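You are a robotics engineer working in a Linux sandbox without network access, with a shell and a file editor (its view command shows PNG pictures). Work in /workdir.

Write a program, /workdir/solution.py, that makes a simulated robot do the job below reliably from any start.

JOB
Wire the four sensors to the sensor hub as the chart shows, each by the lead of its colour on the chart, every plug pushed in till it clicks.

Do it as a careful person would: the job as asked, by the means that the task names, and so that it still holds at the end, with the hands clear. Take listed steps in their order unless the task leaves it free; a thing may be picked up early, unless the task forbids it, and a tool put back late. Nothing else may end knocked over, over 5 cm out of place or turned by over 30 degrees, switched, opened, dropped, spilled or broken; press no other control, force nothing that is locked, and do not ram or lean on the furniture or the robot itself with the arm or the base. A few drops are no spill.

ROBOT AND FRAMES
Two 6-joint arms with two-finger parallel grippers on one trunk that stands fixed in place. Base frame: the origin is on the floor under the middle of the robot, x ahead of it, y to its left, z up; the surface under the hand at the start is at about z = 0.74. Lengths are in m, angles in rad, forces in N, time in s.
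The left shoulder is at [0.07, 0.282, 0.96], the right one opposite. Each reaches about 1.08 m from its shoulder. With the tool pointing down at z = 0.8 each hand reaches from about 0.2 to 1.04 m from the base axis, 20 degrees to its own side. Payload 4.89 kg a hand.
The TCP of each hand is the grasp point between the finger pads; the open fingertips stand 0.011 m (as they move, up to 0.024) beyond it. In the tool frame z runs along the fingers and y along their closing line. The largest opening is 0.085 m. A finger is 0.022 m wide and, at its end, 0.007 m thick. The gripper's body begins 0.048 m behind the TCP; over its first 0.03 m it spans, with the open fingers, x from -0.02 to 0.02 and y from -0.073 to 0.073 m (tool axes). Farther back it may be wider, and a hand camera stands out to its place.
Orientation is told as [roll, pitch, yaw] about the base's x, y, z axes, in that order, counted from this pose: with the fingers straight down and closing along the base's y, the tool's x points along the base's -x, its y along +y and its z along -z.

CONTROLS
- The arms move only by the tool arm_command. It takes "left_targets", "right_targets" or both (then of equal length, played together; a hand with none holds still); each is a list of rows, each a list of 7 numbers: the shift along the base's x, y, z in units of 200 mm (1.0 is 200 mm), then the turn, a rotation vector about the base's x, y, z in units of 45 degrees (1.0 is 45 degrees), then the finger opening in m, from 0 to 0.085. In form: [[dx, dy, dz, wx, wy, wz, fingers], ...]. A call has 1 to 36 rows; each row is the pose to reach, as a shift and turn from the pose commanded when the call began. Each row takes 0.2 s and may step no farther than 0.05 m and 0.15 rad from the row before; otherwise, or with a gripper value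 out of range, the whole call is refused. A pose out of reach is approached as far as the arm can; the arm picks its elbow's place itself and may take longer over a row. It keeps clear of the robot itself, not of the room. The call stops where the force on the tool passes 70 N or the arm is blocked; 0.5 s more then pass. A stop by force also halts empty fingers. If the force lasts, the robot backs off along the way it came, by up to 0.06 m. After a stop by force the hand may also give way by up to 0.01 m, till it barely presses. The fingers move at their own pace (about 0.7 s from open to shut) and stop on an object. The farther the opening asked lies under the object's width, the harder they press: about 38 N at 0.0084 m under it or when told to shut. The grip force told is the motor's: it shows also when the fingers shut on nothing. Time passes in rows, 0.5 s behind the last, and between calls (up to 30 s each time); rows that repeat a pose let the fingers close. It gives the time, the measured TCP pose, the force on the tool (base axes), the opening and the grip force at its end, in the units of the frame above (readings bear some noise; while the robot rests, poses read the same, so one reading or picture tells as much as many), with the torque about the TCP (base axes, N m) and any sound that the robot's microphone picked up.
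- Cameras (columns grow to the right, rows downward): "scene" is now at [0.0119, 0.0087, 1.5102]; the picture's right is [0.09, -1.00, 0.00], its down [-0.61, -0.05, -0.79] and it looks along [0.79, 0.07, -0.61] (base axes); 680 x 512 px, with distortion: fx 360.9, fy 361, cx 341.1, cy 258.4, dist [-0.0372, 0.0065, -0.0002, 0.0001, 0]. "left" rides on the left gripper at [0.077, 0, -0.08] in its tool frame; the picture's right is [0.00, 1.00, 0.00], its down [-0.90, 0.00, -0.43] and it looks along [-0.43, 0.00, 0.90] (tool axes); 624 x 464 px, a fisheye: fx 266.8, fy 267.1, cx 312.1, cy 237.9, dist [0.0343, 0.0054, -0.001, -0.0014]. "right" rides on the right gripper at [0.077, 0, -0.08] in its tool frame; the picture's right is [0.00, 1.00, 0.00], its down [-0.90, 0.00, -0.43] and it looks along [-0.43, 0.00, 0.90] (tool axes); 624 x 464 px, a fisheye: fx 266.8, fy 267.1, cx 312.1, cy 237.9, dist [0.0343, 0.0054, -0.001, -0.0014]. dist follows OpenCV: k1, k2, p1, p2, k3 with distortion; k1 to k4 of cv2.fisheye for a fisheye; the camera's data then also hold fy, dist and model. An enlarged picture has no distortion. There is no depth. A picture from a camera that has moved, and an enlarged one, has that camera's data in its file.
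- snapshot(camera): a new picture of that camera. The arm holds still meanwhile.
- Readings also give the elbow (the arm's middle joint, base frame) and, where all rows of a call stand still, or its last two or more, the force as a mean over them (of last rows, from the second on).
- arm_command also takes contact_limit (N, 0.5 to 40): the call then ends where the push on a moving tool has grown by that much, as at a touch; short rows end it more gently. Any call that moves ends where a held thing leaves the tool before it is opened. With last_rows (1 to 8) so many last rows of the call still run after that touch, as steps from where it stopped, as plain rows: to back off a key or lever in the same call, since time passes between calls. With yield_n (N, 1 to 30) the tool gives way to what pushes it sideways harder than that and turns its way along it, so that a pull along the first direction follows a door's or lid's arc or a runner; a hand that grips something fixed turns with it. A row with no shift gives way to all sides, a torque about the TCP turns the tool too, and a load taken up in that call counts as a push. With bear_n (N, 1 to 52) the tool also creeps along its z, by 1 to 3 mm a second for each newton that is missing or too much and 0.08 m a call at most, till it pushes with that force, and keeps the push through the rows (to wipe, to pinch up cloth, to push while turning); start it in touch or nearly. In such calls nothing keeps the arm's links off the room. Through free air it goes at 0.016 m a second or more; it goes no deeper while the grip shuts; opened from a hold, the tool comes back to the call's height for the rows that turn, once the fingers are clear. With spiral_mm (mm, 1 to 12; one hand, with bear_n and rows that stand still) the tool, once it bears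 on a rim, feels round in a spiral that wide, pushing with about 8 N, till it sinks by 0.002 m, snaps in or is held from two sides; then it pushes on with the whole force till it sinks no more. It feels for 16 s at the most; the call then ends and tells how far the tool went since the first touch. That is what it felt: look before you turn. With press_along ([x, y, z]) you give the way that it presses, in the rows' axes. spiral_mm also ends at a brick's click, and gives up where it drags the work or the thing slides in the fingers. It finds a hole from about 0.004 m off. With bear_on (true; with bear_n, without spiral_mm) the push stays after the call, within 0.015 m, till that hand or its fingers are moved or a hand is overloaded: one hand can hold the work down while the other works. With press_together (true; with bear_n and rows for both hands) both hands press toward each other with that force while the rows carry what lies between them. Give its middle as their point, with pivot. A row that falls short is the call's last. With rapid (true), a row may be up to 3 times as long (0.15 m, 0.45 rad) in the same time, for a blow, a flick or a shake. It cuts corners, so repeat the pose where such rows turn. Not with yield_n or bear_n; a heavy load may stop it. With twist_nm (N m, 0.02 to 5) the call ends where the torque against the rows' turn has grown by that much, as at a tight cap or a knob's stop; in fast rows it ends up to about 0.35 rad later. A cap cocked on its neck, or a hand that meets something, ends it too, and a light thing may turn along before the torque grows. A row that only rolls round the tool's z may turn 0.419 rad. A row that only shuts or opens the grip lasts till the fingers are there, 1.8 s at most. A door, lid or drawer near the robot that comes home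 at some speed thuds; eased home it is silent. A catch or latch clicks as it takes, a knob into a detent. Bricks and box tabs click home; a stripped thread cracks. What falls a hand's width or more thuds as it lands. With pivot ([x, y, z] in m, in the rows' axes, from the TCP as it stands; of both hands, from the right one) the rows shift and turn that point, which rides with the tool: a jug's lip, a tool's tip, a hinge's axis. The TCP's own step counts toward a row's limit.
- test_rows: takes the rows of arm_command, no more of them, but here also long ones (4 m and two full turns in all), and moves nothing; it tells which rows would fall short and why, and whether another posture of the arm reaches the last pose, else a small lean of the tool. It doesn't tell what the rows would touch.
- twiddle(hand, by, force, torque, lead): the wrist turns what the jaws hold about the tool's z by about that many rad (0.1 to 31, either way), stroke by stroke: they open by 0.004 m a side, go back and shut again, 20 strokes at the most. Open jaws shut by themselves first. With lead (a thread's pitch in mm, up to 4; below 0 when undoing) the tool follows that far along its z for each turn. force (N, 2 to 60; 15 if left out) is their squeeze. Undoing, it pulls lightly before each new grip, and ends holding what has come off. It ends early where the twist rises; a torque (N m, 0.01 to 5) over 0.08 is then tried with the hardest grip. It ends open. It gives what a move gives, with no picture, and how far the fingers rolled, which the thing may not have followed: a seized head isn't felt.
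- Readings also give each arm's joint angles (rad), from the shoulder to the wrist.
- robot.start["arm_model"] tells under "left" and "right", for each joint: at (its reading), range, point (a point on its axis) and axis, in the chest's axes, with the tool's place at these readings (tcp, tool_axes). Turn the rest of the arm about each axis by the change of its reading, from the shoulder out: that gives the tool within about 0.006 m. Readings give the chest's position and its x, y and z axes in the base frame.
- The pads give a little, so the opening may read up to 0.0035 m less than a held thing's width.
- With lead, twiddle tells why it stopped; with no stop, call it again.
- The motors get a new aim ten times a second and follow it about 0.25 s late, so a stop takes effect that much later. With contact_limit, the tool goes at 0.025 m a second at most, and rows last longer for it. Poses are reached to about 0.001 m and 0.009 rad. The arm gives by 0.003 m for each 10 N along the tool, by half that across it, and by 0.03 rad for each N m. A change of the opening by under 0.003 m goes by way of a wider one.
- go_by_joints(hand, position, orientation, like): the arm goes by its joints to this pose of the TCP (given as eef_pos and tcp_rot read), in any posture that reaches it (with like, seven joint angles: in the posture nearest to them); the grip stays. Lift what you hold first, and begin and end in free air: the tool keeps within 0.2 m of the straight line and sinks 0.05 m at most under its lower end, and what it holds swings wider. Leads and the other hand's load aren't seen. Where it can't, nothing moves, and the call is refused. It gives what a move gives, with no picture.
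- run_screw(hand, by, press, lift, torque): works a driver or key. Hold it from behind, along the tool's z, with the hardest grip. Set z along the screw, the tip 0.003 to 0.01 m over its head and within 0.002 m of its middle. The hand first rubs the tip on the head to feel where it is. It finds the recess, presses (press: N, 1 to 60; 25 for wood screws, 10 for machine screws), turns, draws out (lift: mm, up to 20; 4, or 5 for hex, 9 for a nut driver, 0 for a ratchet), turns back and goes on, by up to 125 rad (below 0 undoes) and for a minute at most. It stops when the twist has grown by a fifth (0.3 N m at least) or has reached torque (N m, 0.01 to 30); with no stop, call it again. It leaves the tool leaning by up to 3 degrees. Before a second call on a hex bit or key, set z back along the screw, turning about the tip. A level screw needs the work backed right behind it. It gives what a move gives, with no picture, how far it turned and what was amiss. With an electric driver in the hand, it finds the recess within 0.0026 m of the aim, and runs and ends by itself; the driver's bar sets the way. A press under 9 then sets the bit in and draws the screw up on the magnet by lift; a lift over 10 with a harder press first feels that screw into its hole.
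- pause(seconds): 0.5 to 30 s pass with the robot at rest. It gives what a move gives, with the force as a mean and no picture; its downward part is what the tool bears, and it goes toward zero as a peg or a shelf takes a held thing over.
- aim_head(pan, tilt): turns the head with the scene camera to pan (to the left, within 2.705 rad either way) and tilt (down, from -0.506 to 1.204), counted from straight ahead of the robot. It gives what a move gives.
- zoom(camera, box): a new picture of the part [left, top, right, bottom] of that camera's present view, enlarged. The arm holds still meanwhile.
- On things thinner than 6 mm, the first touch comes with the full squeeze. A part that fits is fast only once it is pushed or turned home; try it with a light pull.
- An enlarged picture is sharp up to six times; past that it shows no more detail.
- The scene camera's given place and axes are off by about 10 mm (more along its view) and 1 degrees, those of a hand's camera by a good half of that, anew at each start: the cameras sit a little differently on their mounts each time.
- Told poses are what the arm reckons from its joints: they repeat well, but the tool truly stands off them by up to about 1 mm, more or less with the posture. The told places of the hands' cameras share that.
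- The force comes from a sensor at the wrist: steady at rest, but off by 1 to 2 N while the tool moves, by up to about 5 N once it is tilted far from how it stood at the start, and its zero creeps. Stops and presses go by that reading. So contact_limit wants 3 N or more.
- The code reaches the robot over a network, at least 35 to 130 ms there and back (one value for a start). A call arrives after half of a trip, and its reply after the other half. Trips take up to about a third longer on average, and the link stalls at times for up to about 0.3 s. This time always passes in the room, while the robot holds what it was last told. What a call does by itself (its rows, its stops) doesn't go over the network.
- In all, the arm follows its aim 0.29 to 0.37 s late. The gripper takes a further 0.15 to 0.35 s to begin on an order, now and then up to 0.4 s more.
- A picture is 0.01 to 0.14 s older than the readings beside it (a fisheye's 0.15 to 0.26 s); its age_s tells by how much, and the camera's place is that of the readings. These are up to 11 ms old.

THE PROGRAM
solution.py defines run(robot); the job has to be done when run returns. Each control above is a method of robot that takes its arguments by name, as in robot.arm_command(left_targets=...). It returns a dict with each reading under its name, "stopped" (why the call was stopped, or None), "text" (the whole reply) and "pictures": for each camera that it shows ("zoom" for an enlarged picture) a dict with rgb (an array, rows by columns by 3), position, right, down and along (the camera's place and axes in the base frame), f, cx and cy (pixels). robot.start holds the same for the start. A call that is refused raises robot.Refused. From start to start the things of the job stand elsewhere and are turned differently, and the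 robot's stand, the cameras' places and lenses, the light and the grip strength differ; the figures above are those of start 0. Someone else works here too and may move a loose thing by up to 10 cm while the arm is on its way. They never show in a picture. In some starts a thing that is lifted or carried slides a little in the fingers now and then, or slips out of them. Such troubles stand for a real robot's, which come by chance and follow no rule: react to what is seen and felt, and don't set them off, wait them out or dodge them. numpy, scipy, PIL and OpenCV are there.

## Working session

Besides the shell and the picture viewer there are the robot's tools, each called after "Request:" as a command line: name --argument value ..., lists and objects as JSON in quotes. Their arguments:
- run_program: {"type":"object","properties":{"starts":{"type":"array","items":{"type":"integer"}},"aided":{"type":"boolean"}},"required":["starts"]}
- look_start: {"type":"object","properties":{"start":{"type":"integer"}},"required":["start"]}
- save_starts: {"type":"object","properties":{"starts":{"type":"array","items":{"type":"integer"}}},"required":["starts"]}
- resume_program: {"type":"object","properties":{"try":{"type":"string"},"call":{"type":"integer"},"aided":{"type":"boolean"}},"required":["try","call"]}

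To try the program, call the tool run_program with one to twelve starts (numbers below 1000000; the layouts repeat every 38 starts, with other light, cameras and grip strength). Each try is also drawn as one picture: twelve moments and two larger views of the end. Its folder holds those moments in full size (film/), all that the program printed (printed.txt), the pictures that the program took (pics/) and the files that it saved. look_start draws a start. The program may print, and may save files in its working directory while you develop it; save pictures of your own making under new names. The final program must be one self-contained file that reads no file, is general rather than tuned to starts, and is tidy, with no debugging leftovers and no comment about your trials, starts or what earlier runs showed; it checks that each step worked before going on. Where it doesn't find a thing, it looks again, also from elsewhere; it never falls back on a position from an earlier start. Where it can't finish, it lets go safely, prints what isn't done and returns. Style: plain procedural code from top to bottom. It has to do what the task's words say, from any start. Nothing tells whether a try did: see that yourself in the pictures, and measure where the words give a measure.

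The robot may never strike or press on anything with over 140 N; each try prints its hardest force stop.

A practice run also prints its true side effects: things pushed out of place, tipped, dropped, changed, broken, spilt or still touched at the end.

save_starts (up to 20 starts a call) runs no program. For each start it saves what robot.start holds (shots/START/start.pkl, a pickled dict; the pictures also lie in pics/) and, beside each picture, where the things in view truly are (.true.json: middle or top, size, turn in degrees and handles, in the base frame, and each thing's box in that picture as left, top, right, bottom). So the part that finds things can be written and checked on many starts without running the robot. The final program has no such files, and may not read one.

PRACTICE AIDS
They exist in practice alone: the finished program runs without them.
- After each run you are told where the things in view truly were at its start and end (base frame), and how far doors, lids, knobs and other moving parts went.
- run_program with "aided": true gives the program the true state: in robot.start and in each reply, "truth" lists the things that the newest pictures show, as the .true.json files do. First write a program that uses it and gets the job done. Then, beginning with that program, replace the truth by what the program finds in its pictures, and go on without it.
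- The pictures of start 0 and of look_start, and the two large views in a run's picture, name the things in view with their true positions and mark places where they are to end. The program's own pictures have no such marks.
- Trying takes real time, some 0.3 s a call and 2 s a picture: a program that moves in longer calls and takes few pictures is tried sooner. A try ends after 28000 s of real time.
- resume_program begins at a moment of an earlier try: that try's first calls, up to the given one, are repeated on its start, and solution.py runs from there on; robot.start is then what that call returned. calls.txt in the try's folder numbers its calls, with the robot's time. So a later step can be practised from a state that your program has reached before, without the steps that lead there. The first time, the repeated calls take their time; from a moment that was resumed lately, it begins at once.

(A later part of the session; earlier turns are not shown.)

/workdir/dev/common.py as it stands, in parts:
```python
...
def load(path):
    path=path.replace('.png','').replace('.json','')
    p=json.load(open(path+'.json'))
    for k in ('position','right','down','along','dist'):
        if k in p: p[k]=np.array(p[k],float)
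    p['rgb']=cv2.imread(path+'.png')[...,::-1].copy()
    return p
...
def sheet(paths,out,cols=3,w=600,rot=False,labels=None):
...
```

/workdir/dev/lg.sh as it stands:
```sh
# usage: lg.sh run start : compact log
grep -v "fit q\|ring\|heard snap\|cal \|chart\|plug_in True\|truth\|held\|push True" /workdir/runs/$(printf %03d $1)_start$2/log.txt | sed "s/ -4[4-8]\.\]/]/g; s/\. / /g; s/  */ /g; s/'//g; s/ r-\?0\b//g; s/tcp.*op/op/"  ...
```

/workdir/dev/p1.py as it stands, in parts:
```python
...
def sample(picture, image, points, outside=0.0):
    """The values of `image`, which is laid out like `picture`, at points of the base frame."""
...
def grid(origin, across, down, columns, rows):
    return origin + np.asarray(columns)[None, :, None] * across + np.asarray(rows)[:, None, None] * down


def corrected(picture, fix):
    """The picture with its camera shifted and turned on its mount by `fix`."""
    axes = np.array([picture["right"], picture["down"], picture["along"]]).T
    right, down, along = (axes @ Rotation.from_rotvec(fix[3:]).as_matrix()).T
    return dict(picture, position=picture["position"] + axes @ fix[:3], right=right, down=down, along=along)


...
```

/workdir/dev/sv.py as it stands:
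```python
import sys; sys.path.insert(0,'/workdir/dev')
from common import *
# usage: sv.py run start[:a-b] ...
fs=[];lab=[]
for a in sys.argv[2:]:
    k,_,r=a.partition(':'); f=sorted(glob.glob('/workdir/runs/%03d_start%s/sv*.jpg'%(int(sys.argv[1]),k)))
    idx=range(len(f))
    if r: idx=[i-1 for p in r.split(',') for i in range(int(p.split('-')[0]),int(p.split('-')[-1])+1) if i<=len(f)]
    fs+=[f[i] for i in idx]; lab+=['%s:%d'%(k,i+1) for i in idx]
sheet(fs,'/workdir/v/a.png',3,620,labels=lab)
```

Request:
run_program --starts '[0,1,24,33,2,3]'

```text
start 0: the program ran to its end; ended at 291 s after 159 calls; force stops 0; side effects: none; picture: runs/010_start0/film.png
truly, at the start (base frame, m): yellow lead middle [0.647, -0.268, 0.743]; yellow plug middle [0.61, -0.117, 0.748], turned 24.0 degrees; yellow plug middle [0.658, -0.129, 0.748], turned 6.0 degrees; green lead middle [0.638, 0.184, 0.743]; green plug middle [0.621, 0.03, 0.748], turned 179.0 degrees; green plug middle [0.667, 0.046, 0.748], turned 3.0 degrees; red lead middle [0.739, -0.173, 0.743]; red plug middle [0.671, -0.033, 0.748], turned 19.0 degrees; red plug middle [0.72, -0.034, 0.748], turned 19.0 degrees; blue lead middle [0.7, 0.28, 0.743]; blue plug middle [0.725, 0.126, 0.748], turned -166.0 degrees; blue plug middle [0.763, 0.155, 0.748], turned 18.0 degrees
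truly, at the end (base frame, m): yellow lead middle [0.675, 0.161, 0.769]; yellow plug middle [0.8, 0.309, 0.794], turned 159.0 degrees; yellow plug middle [0.8, 0.018, 0.793], turned 103.0 degrees; green lead middle [0.669, 0.074, 0.765]; green plug middle [0.8, -0.054, 0.793], turned 42.0 degrees; green plug middle [0.8, 0.195, 0.793], turned -14.0 degrees; red lead middle [0.691, -0.067, 0.77]; red plug middle [0.799, -0.195, 0.794], turned -110.0 degrees; red plug middle [0.799, 0.053, 0.794], turned -162.0 degrees; blue lead middle [0.665, -0.199, 0.764]; blue plug middle [0.8, -0.31, 0.793], turned -87.0 degrees; blue plug middle [0.799, -0.091, 0.793], turned 90.0 degrees
seated 8 steps 8 moves 0 pushes 8 t 291

start 1: the program ran to its end; ended at 453 s after 239 calls; force stops 0; side effects: none; picture: runs/010_start1/film.png
truly, at the start (base frame, m): yellow lead middle [0.625, -0.046, 0.728]; yellow plug middle [0.651, 0.105, 0.748], turned -22.0 degrees; yellow plug middle [0.691, 0.072, 0.748], turned -22.0 degrees; green lead middle [0.664, 0.422, 0.743]; green plug middle [0.688, 0.268, 0.748], turned -163.0 degrees; green plug middle [0.727, 0.297, 0.748], turned -164.0 degrees; red lead middle [0.811, -0.133, 0.743]; red plug middle [0.777, 0.019, 0.748], turned 5.0 degrees; red plug middle [0.824, 0.007, 0.748], turned 5.0 degrees; blue lead middle [0.763, 0.334, 0.743]; blue plug middle [0.751, 0.179, 0.748], turned -176.0 degrees; blue plug middle [0.796, 0.198, 0.748], turned 4.0 degrees
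truly, at the end (base frame, m): yellow lead middle [0.7, 0.245, 0.76]; yellow plug middle [0.85, 0.409, 0.793], turned -90.0 degrees; yellow plug middle [0.704, 0.002, 0.748], turned 7.0 degrees; green lead middle [0.74, 0.171, 0.767]; green plug middle [0.849, 0.295, 0.793], turned -71.0 degrees; green plug middle [0.85, 0.046, 0.794], turned -40.0 degrees; red lead middle [0.738, 0.032, 0.771]; red plug middle [0.849, -0.094, 0.793], turned -55.0 degrees; red plug middle [0.85, 0.153, 0.793], turned 70.0 degrees; blue lead middle [0.741, -0.065, 0.759]; blue plug middle [0.849, -0.21, 0.794], turned 21.0 degrees; blue plug middle [0.839, -0.078, 0.748], turned 28.0 degrees
Not done: the yellow lead is not plugged into hub 3.
Not done: the blue lead is not plugged into hub 6.
seated 6 steps 15 moves 6 pushes 6 t 453 take@152 take@221 take@240 take@258

start 24: the program ran to its end; ended at 340 s after 187 calls; force stops 0; side effects: none; picture: runs/010_start24/film.png
truly, at the start (base frame, m): yellow lead middle [0.706, -0.425, 0.743]; yellow plug middle [0.661, -0.275, 0.748], turned 7.0 degrees; yellow plug middle [0.735, -0.283, 0.748], turned 178.0 degrees; green lead middle [0.628, -0.006, 0.733]; green plug middle [0.675, -0.153, 0.748], turned -151.0 degrees; green plug middle [0.708, -0.118, 0.748], turned -151.0 degrees; red lead middle [0.739, -0.312, 0.744]; red plug middle [0.766, -0.159, 0.748], turned -18.0 degrees; red plug middle [0.804, -0.188, 0.748], turned -17.0 degrees; blue lead middle [0.785, 0.148, 0.743]; blue plug middle [0.76, -0.006, 0.748], turned 179.0 degrees; blue plug middle [0.806, 0.009, 0.748], turned -1.0 degrees
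truly, at the end (base frame, m): yellow lead middle [0.619, -0.342, 0.496]; yellow plug middle [0.631, -0.346, 0.226], turned -111.0 degrees; yellow plug middle [0.623, -0.344, 0.765], turned -109.0 degrees; green lead middle [0.742, -0.031, 0.765]; green plug middle [0.85, 0.095, 0.793], turned -89.0 degrees; green plug middle [0.849, -0.154, 0.794], turned -40.0 degrees; red lead middle [0.74, -0.167, 0.769]; red plug middle [0.85, -0.295, 0.793], turned 91.0 degrees; red plug middle [0.85, -0.046, 0.793], turned 107.0 degrees; blue lead middle [0.715, -0.296, 0.763]; blue plug middle [0.85, -0.41, 0.793], turned 80.0 degrees; blue plug middle [0.849, -0.19, 0.792], turned -172.0 degrees
Not done: the yellow lead is not plugged into hub 3.
Not done: the yellow lead is not plugged into feed eye.
seated 6 steps 15 moves 1 pushes 6 t 340 take@150 unseen@277 unseen@288 unseen@299 unseen@311 unseen@320 unseen@325 unseen@332 unseen@338

start 33: the program ran to its end; ended at 453 s after 240 calls; force stops 0; side effects: none; picture: runs/010_start33/film.png
truly, at the start (base frame, m): yellow lead middle [0.629, -0.196, 0.745]; yellow plug middle [0.611, -0.047, 0.749], turned -3.0 degrees; yellow plug middle [0.655, -0.061, 0.748], turned 166.0 degrees; green lead middle [0.667, 0.29, 0.743]; green plug middle [0.636, 0.137, 0.748], turned 177.0 degrees; green plug middle [0.683, 0.151, 0.748], turned 177.0 degrees; red lead middle [0.72, -0.187, 0.743]; red plug middle [0.754, -0.034, 0.748], turned 145.0 degrees; red plug middle [0.785, -0.066, 0.748], turned -17.0 degrees; blue lead middle [0.708, 0.172, 0.743]; blue plug middle [0.695, 0.016, 0.748], turned -154.0 degrees; blue plug middle [0.729, 0.05, 0.748], turned 26.0 degrees
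truly, at the end (base frame, m): yellow lead middle [0.636, 0.165, 0.76]; yellow plug middle [0.644, -0.07, 0.749], turned -159.0 degrees; yellow plug middle [0.799, 0.31, 0.794], turned -2.0 degrees; green lead middle [0.69, 0.067, 0.767]; green plug middle [0.8, 0.195, 0.793], turned 91.0 degrees; green plug middle [0.8, -0.054, 0.794], turned 36.0 degrees; red lead middle [0.672, -0.084, 0.763]; red plug middle [0.8, 0.054, 0.793], turned -98.0 degrees; red plug middle [0.8, -0.195, 0.793], turned -100.0 degrees; blue lead middle [0.687, -0.147, 0.767]; blue plug middle [0.799, -0.309, 0.793], turned -150.0 degrees; blue plug middle [0.8, -0.09, 0.793], turned 128.0 degrees
Not done: the yellow lead is not plugged into hub 3.
seated 7 steps 15 moves 4 pushes 7 t 453 take@91 take@206 take@413 take@430 take@447

start 2: the program ran to its end; ended at 494 s after 251 calls; force stops 0; side effects: none; picture: runs/010_start2/film.png
truly, at the start (base frame, m): yellow lead middle [0.679, -0.224, 0.743]; yellow plug middle [0.699, -0.069, 0.748], turned 3.0 degrees; yellow plug middle [0.739, -0.097, 0.748], turned -16.0 degrees; green lead middle [0.619, 0.206, 0.722]; green plug middle [0.654, 0.059, 0.748], turned -156.0 degrees; green plug middle [0.691, 0.095, 0.748], turned -151.0 degrees; red lead middle [0.806, -0.116, 0.743]; red plug middle [0.784, 0.035, 0.748], turned -175.0 degrees; red plug middle [0.831, 0.025, 0.748], turned 7.0 degrees; blue lead middle [0.827, 0.248, 0.743]; blue plug middle [0.789, 0.11, 0.748], turned 153.0 degrees; blue plug middle [0.837, 0.103, 0.748], turned -26.0 degrees
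truly, at the end (base frame, m): yellow lead middle [0.727, 0.193, 0.765]; yellow plug middle [0.849, 0.359, 0.793], turned -71.0 degrees; yellow plug middle [0.848, 0.068, 0.793], turned 88.0 degrees; green lead middle [0.746, 0.08, 0.776]; green plug middle [0.848, 0.244, 0.793], turned -87.0 degrees; green plug middle [0.834, -0.108, 0.754], turned 28.0 degrees; red lead middle [0.764, -0.028, 0.768]; red plug middle [0.849, -0.145, 0.792], turned 35.0 degrees; red plug middle [0.849, 0.103, 0.792], turned 1.0 degrees; blue lead middle [0.716, -0.154, 0.76]; blue plug middle [0.849, -0.26, 0.793], turned -68.0 degrees; blue plug middle [0.849, -0.04, 0.792], turned -163.0 degrees
Not done: the green lead is not plugged into hub 5.
seated 7 steps 15 moves 3 pushes 8 t 494 take@338 pop@372 take@419 take@440 take@465 take@487

start 3: the program ran to its end; ended at 232 s after 124 calls; force stops 0; side effects: sl green a on the floor; sl green b on the floor; picture: runs/010_start3/film.png
truly, at the start (base frame, m): yellow lead middle [0.641, -0.153, 0.744]; yellow plug middle [0.621, 0.001, 0.748], turned -20.0 degrees; yellow plug middle [0.671, -0.016, 0.748], turned -165.0 degrees; green lead middle [0.656, 0.297, 0.744]; green plug middle [0.615, 0.147, 0.748], turned 174.0 degrees; green plug middle [0.661, 0.157, 0.748], turned 176.0 degrees; red lead middle [0.638, -0.073, 0.743]; red plug middle [0.661, 0.081, 0.748], turned -10.0 degrees; red plug middle [0.701, 0.053, 0.748], turned 161.0 degrees; blue lead middle [0.694, 0.302, 0.745]; blue plug middle [0.747, 0.161, 0.748], turned 22.0 degrees; blue plug middle [0.784, 0.188, 0.748], turned 33.0 degrees
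truly, at the end (base frame, m): yellow lead middle [0.649, 0.233, 0.749]; yellow plug middle [0.535, 0.145, 0.595], turned 10.0 degrees; yellow plug middle [0.799, 0.409, 0.793], turned -154.0 degrees; green lead middle [0.582, -0.161, 0.003]; green plug middle [0.567, 0.04, 0.008], turned 19.0 degrees; green plug middle [0.398, -0.244, 0.008], turned 108.0 degrees; red lead middle [0.701, 0.075, 0.778]; red plug middle [0.8, -0.095, 0.793], turned 84.0 degrees; red plug middle [0.799, 0.154, 0.793], turned -157.0 degrees; blue lead middle [0.665, -0.094, 0.764]; blue plug middle [0.8, -0.21, 0.793], turned 90.0 degrees; blue plug middle [0.8, 0.01, 0.793], turned 93.0 degrees
Not done: the yellow lead is not plugged into hub 3.
Not done: the green lead is not plugged into hub 5.
Not done: the green lead is not plugged into mark sensor.
seated 5 steps 6 moves 1 pushes 5 t 232
```

```bash
cd /workdir; python dev/sv.py 10 0 3; sh dev/lg.sh 10 3 | grep -v SURV
```

```text
 48.7 choose (blue [-68 65.] h-67, right, chain encoder, PROPER c0.54 t0 w28 lean11 roll4 h-55)
 55.2 close (blue [-70 64.] h-68 r2, PROPER c1.06 t0 w28 lean13 roll4 h-57)
 63.2 take True short 1.4 op 15.9
 81.0 choose (blue [-59 42.] h20, right, hub 6, PROPER c0.00 t0 w28 lean11 roll0 h20)
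 87.2 close (blue [-61 41.] h20 r1, PROPER c0.00 t0 w28 lean12 roll0 h20)
 97.3 take True short 2.1 op 15.6
 113.9 choose (red [-141 -30 ] h85, right, heat probe, PROPER c0.87 t0 w22 lean11 roll-4 h62)
 119.7 close (red [-142 -30 ] h86, PROPER c0.89 t0 w22 lean12 roll-4 h63)
 128.5 take True short 1.7 op 15.3
 131.9 heard thud, thud, thud
 145.6 choose (red [-114 -51 ] h75, left, hub 2, PROPER c0.00 t0 w28 lean11 roll0 h75)
 150.7 close (red [-114 -51 ] h75 r2, PROPER c0.01 t0 w28 lean14 roll0 h75)
 159.8 take True short 1.6 op 15.3
 176.5 choose (yellow [-204 -58 ] h77, left, feed eye, move c0.45 t-45 w14 lean-0 roll0 h83)
 181.4 close (yellow [-205 -58 ] h78 r2, move c0.45 t-45 w14 lean-0 roll0 h81)
 190.7 take True short 1.2 op 3.3
 196.8 laid at [-177.8 -84.3 -29.5]
 200.4 choose (yellow [-111 -63 ] h70, left, feed eye, PROPER c1.43 t0 w22 lean11 roll0 h70)
 205.6 close (yellow [-112 -63 ] h70 r1, PROPER c0.00 t0 w28 lean12 roll0 h70)
 214.4 take True short 1.6 op 15.3
 231.6 choose None
```

View /workdir/v/a.png

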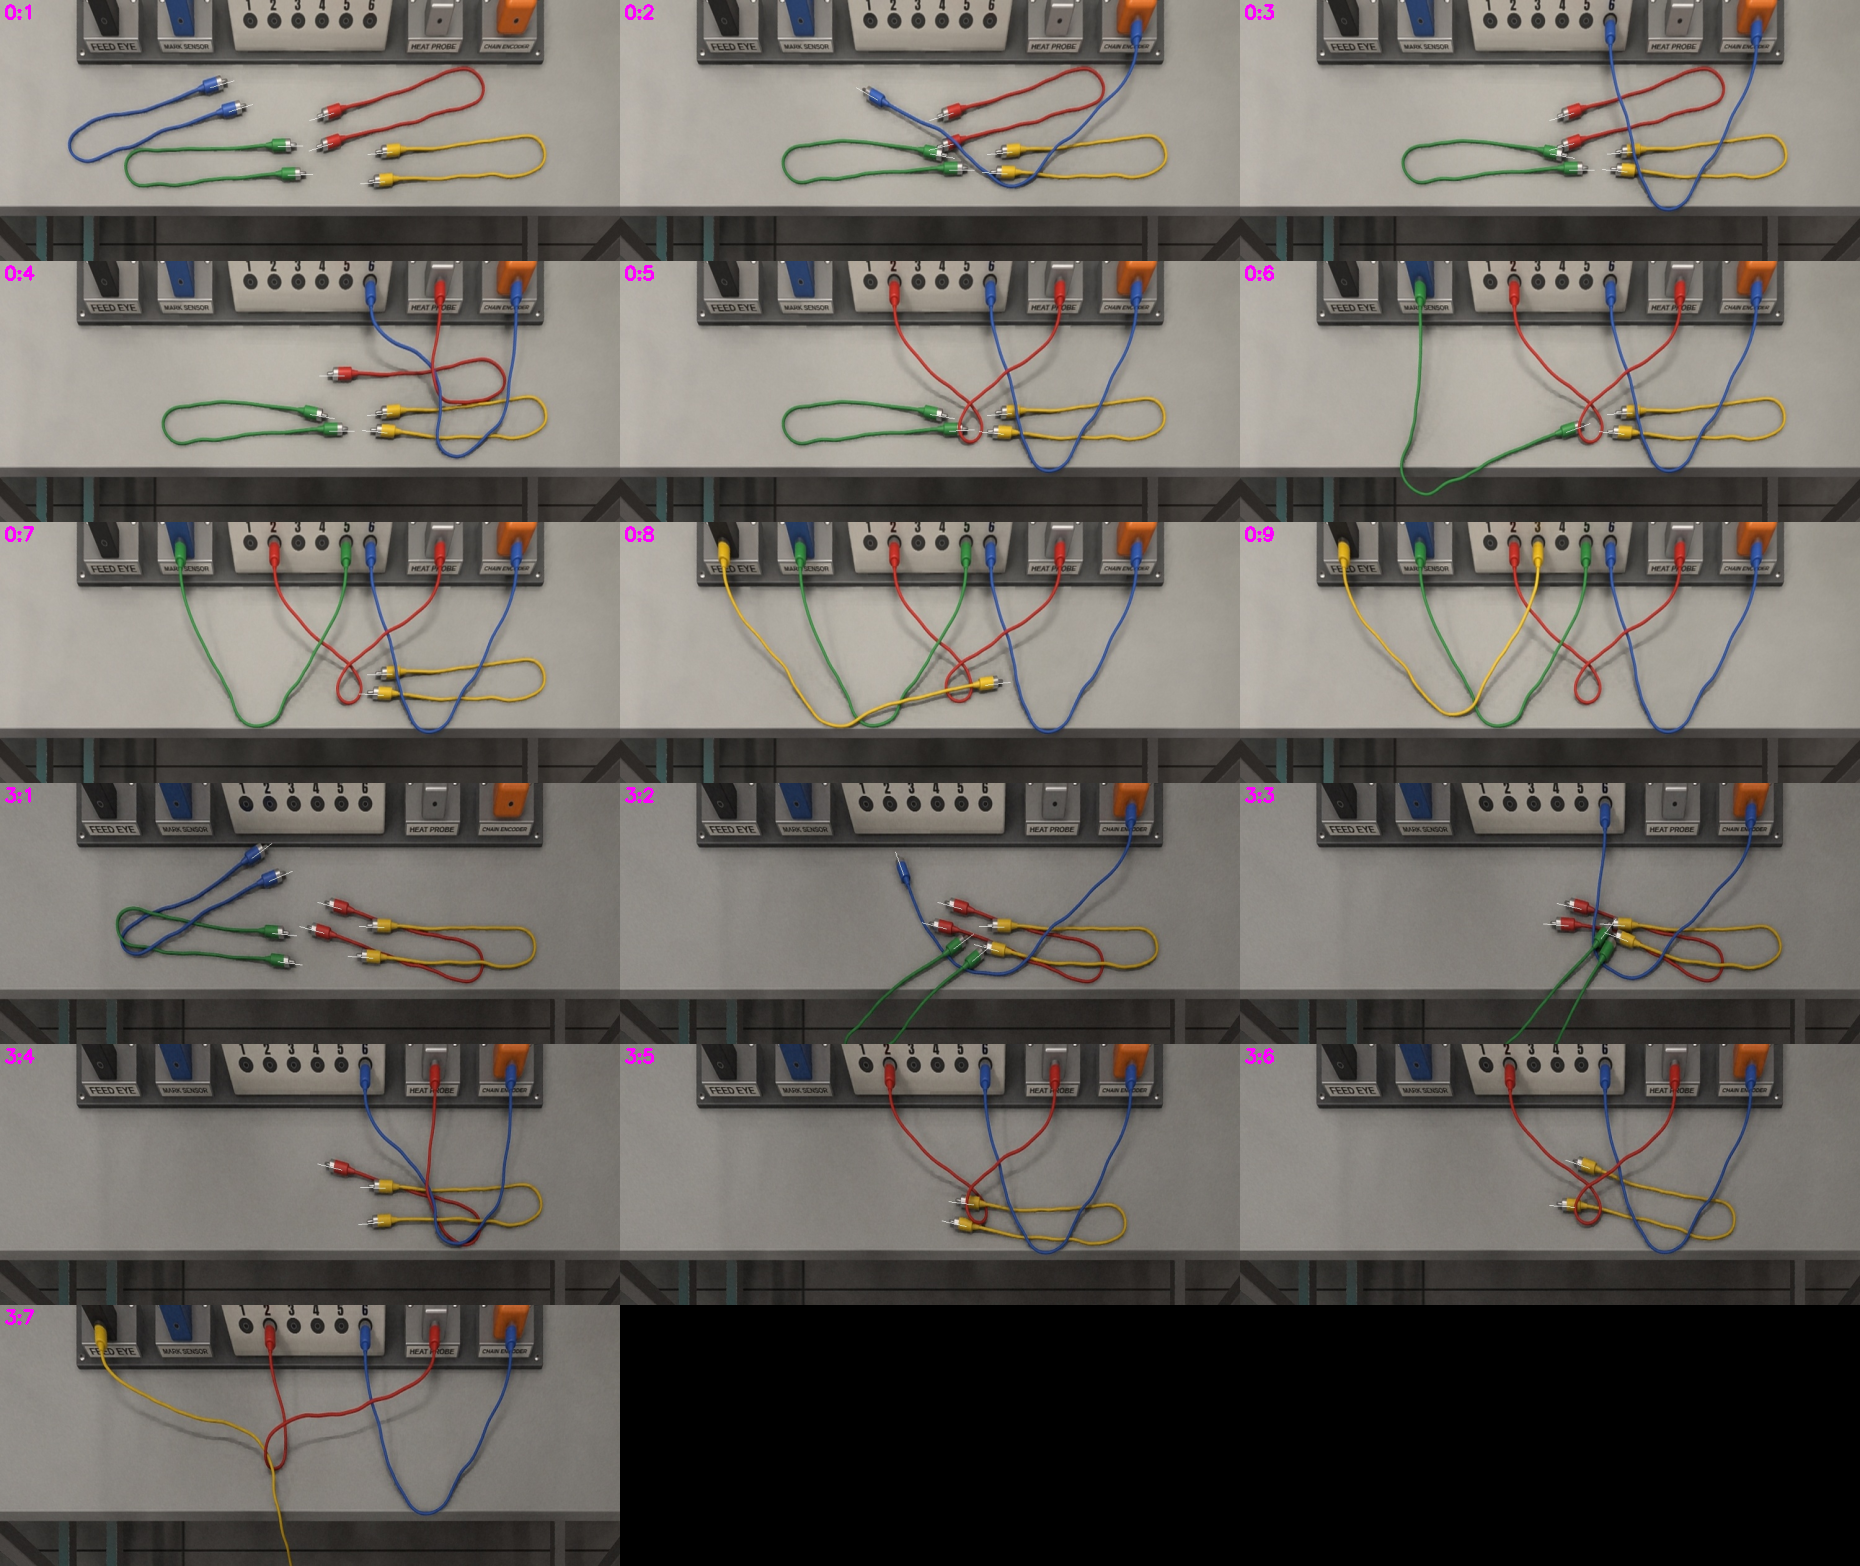

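```bash
cd /workdir && python dev/sv.py 10 1:1-10,16 24:1-8 33:1,9-13
```

```text
(no output)
```

View /workdir/v/a.png

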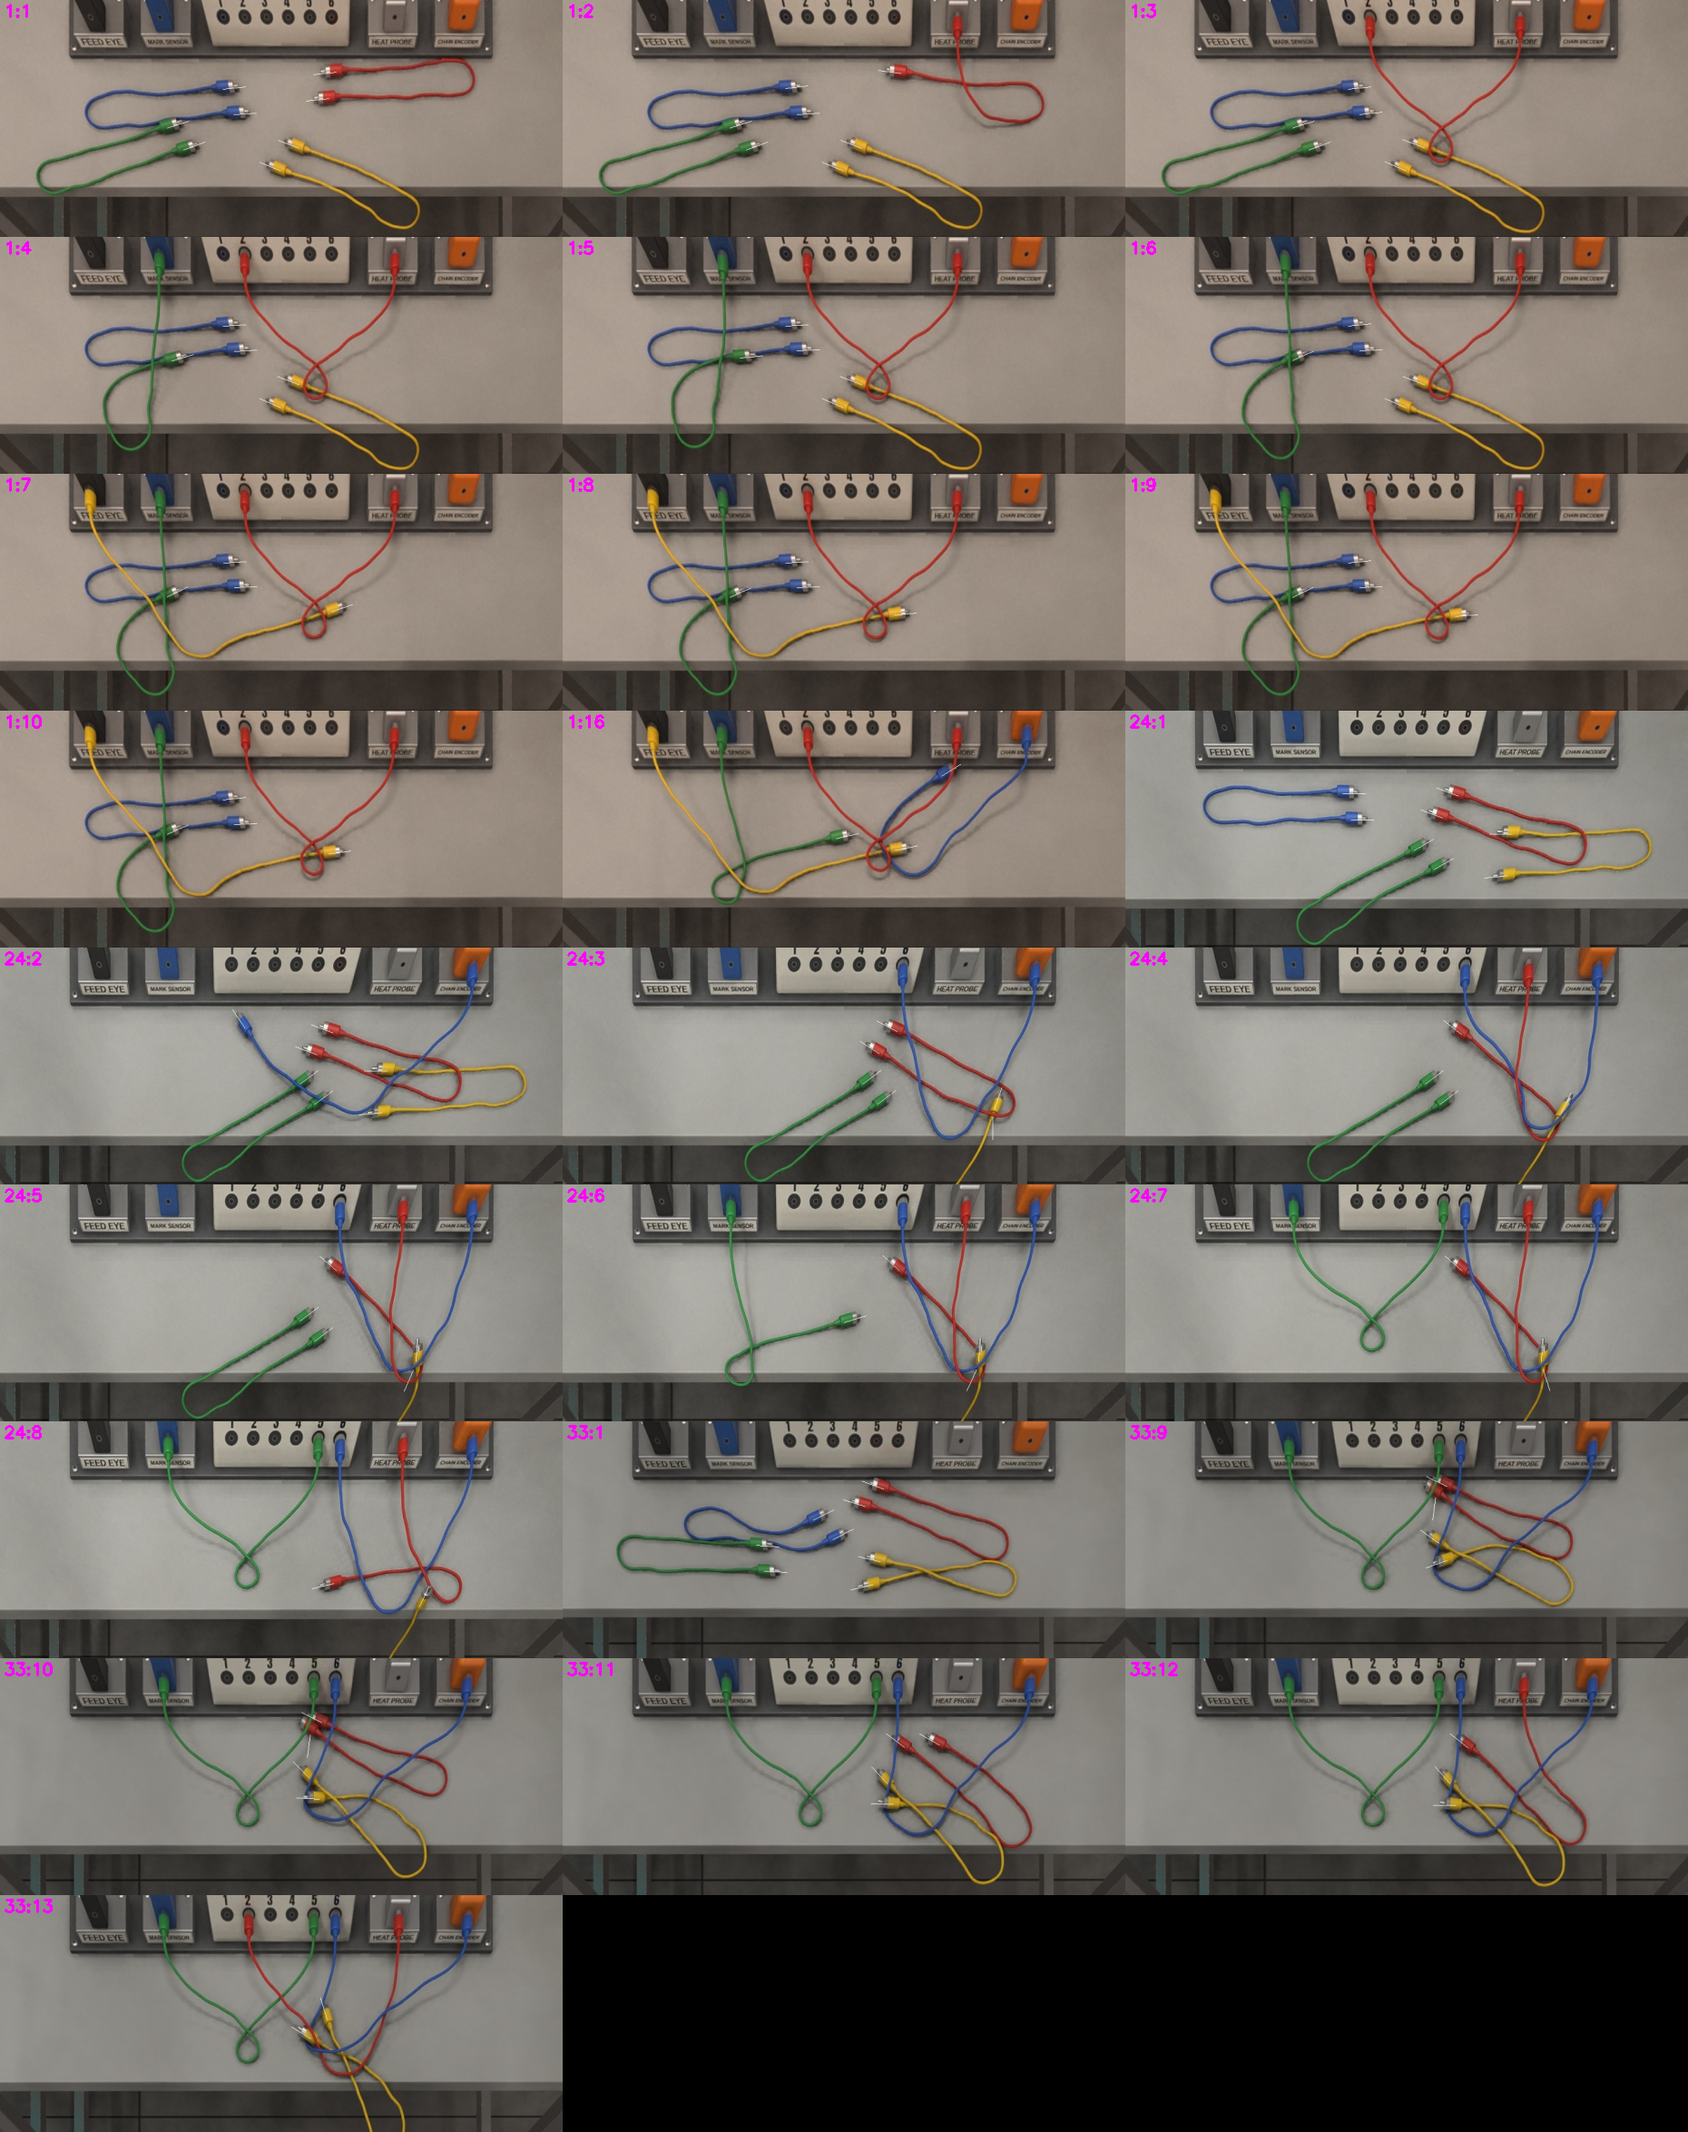

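```bash
cd /workdir && grep -h "held" runs/010_*/log.txt | python -c "
import sys,re,numpy as np
np.set_printoptions(precision=1,suppress=True,linewidth=200)
A=[]
for l in sys.stdin:
    v=[float(x) for x in re.findall(r'-?\d+\.?\d*',l)]
    if len(v)==9: A.append([v[5]-v[1],v[7]-v[3],v[8]-v[4]])
    else: print(l)
A=np.array(A);print(len(A),A.mean(0),A.std(0),A.min(0),A.max(0))"
grep -h -B1 "take False" runs/010_*/log.txt | sed "s/'//g; s/  */ /g" | cut -c1-110 | grep -v "^--"; grep -h "push False\|STOP" runs/010_*/log.txt; sh dev/lg.sh 10 2 | grep -B4 -A1 pop
python - <<'E'
import sys,pickle; sys.path.insert(0,'dev')
from common import *
for f in ('p1',): exec(open('dev/%s.py'%f).read())
ims=[]
for k in (0,1,24,3):
    job=pickle.load(open('runs/010_start%d/job01.pkl'%k,'rb'))
    p=corrected(load(sorted(glob.glob('runs/010_start%d/pics/*scene.png'%k))[1]),job['fix']['scene'])
    G=grid(np.array([0,0,0.74]),np.array([0,-1.,0]),np.array([-1.,0,0]),np.arange(-1,1,0.0025),np.arange(-1.4,-0.45,0.0025))
    im=np.ascontiguousarray(sample(p,p['rgb'],G)[...,::-1])
    for y in range(0,801,40): cv2.line(im,(y,0),(y,12 if y%200 else 380),(0,0,255),1)
    for x in range(0,381,40): cv2.line(im,(0,x),(12,x),(0,0,255),1)
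    ims.append(im)
sheet(ims,'v/a.png',2,800)
E
```

```text
40 [-1.7 -0.8 -0.6] [0.9 0.3 1.8] [-4.  -1.6 -4. ] [0.  0.  5.3]
 145.4 close (green [-134. 192. -47.] h-76 r1, PROPER c1.49 t0 w28 lean13 roll0 h-76)
 151.5 take False short 11.0 tcp [-134.2 198.4 -17.4] F [ 1. -0.3 1.5] op 28.4
 215.7 close (yellow [-159. -90. -46.] h-71 r0, PROPER c1.40 t0 w28 lean12 roll0 h-59)
 221.4 take False short 5.7 tcp [-160.4 -85.5 -22.6] F [-0.2 -0.3 1.9] op 28.1
 233.5 close (yellow [-165. -89. -46.] h-82 r1, PROPER c0.90 t0 w22 lean12 roll0 h-82)
 239.9 take False short 5.5 tcp [-165.3 -84.2 -22.9] F [ 0.1 -0.4 2.9] op 22.4
 251.8 close (yellow [-167. -88. -46.] h-84 r1, PROPER c0.91 t0 w22 lean12 roll0 h-84)
 258.2 take False short 5.6 tcp [-167.3 -82.6 -22.8] F [ 0.2 -0.3 2.5] op 22.4
 330.3 close (blue [-56. 5. -47.] h-3 r0, move c0.65 t-45 w14 lean-0 roll0 h26)
 337.8 take False short 6.2 tcp [-99.1 -1.5 -24.6] F [0.9 0.6 1.1] op 14.0
 407.7 close (green [ -24. -155. -46.] h-71 r-3, move c1.10 t-109 w14 lean-0 roll0 h-50)
 419.1 take False short 1.8 tcp [-81.3 -64.7 -29. ] F [-0.1 0.1 -0.6] op 0.0
 432.1 close (green [ -24. -157. -46.] h-70 r-3, move c1.11 t-109 w14 lean-0 roll0 h130)
 439.9 take False short 2.1 tcp [-80. -64.4 -28.7] F [-0.7 0.5 0.8] op 0.0
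 453.8 close (green [ -23. -156. -46.] h-70 r-3, move c1.09 t-109 w14 lean-0 roll0 h-53)
 465.3 take False short 2.1 tcp [-78.5 -62.9 -28.7] F [ 0.2 -0.4 0.2] op 0.0
 478.2 close (green [ -32. -156. -47.] h-48 r-4, PROPER c1.23 t-4 w22 lean7 roll9 h-48)
 487.2 take False short 7.0 tcp [ -40.1 -153.9 -20.4] F [-0.8 0.6 0.1] op 22.4
 144.2 close (red [-63. -98. -46.] h54 r1, move c1.70 t-45 w14 lean-0 roll0 h54)
 149.8 take False short 5.8 tcp [ -89.4 -134. -24.1] F [0.1 0.9 2. ] op 13.7
 84.7 close (blue [-44. -7. -47.] h44 r1, PROPER c0.75 t0 w22 lean12 roll0 h21)
 90.6 take False short 6.4 tcp [-47.9 -8.8 -22.7] F [-0.1 0.4 0. ] op 22.4
 195.8 close (yellow [-167. -177. -45.] h-94 r0, PROPER c0.38 t-4 w28 lean12 roll0 h-94)
 205.5 take False short 0.9 tcp [-167.4 -169.1 -26.4] F [0.1 0. 0.6] op 3.6
 407.1 close (yellow [-171. -63. -47.] h-60 r-3, PROPER c0.38 t0 w22 lean9 roll0 h-60)
 412.7 take False short 11.2 tcp [-172.8 -59.5 -18.4] F [ 0.1 -0.4 0.1] op 22.0
 423.3 close (yellow [-173. -65. -47.] h-79 r-2, PROPER c0.64 t0 w22 lean10 roll0 h-79)
 429.7 take False short 9.2 tcp [-172.6 -60.9 -20.2] F [ 0.4 -0.7 2.5] op 21.6
 440.7 close (yellow [-174. -66. -46.] h-79 r-2, PROPER c0.76 t0 w22 lean10 roll4 h-79)
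 446.9 take False short 8.9 tcp [-176. -62.1 -19.3] F [-0.2 -1.1 2.9] op 22.0
 344.8 choose (blue [-64 9.] h40, right, hub 6, move c0.61 t-61 w14 lean-0 roll0 h66)
 349.9 close (blue [-64 10.] h39 r1, move c0.32 t-18 w28 lean-0 roll-6 h39)
 360.5 take True short 2.2 op 15.6
 368.3 laid at [-185.1 -10 -28.8]
 372.3 heard pop
 372.3 SURVEY 12 seated 6 | green [-141 -80 ] h-65; blue [-166 -3 ] h50
```

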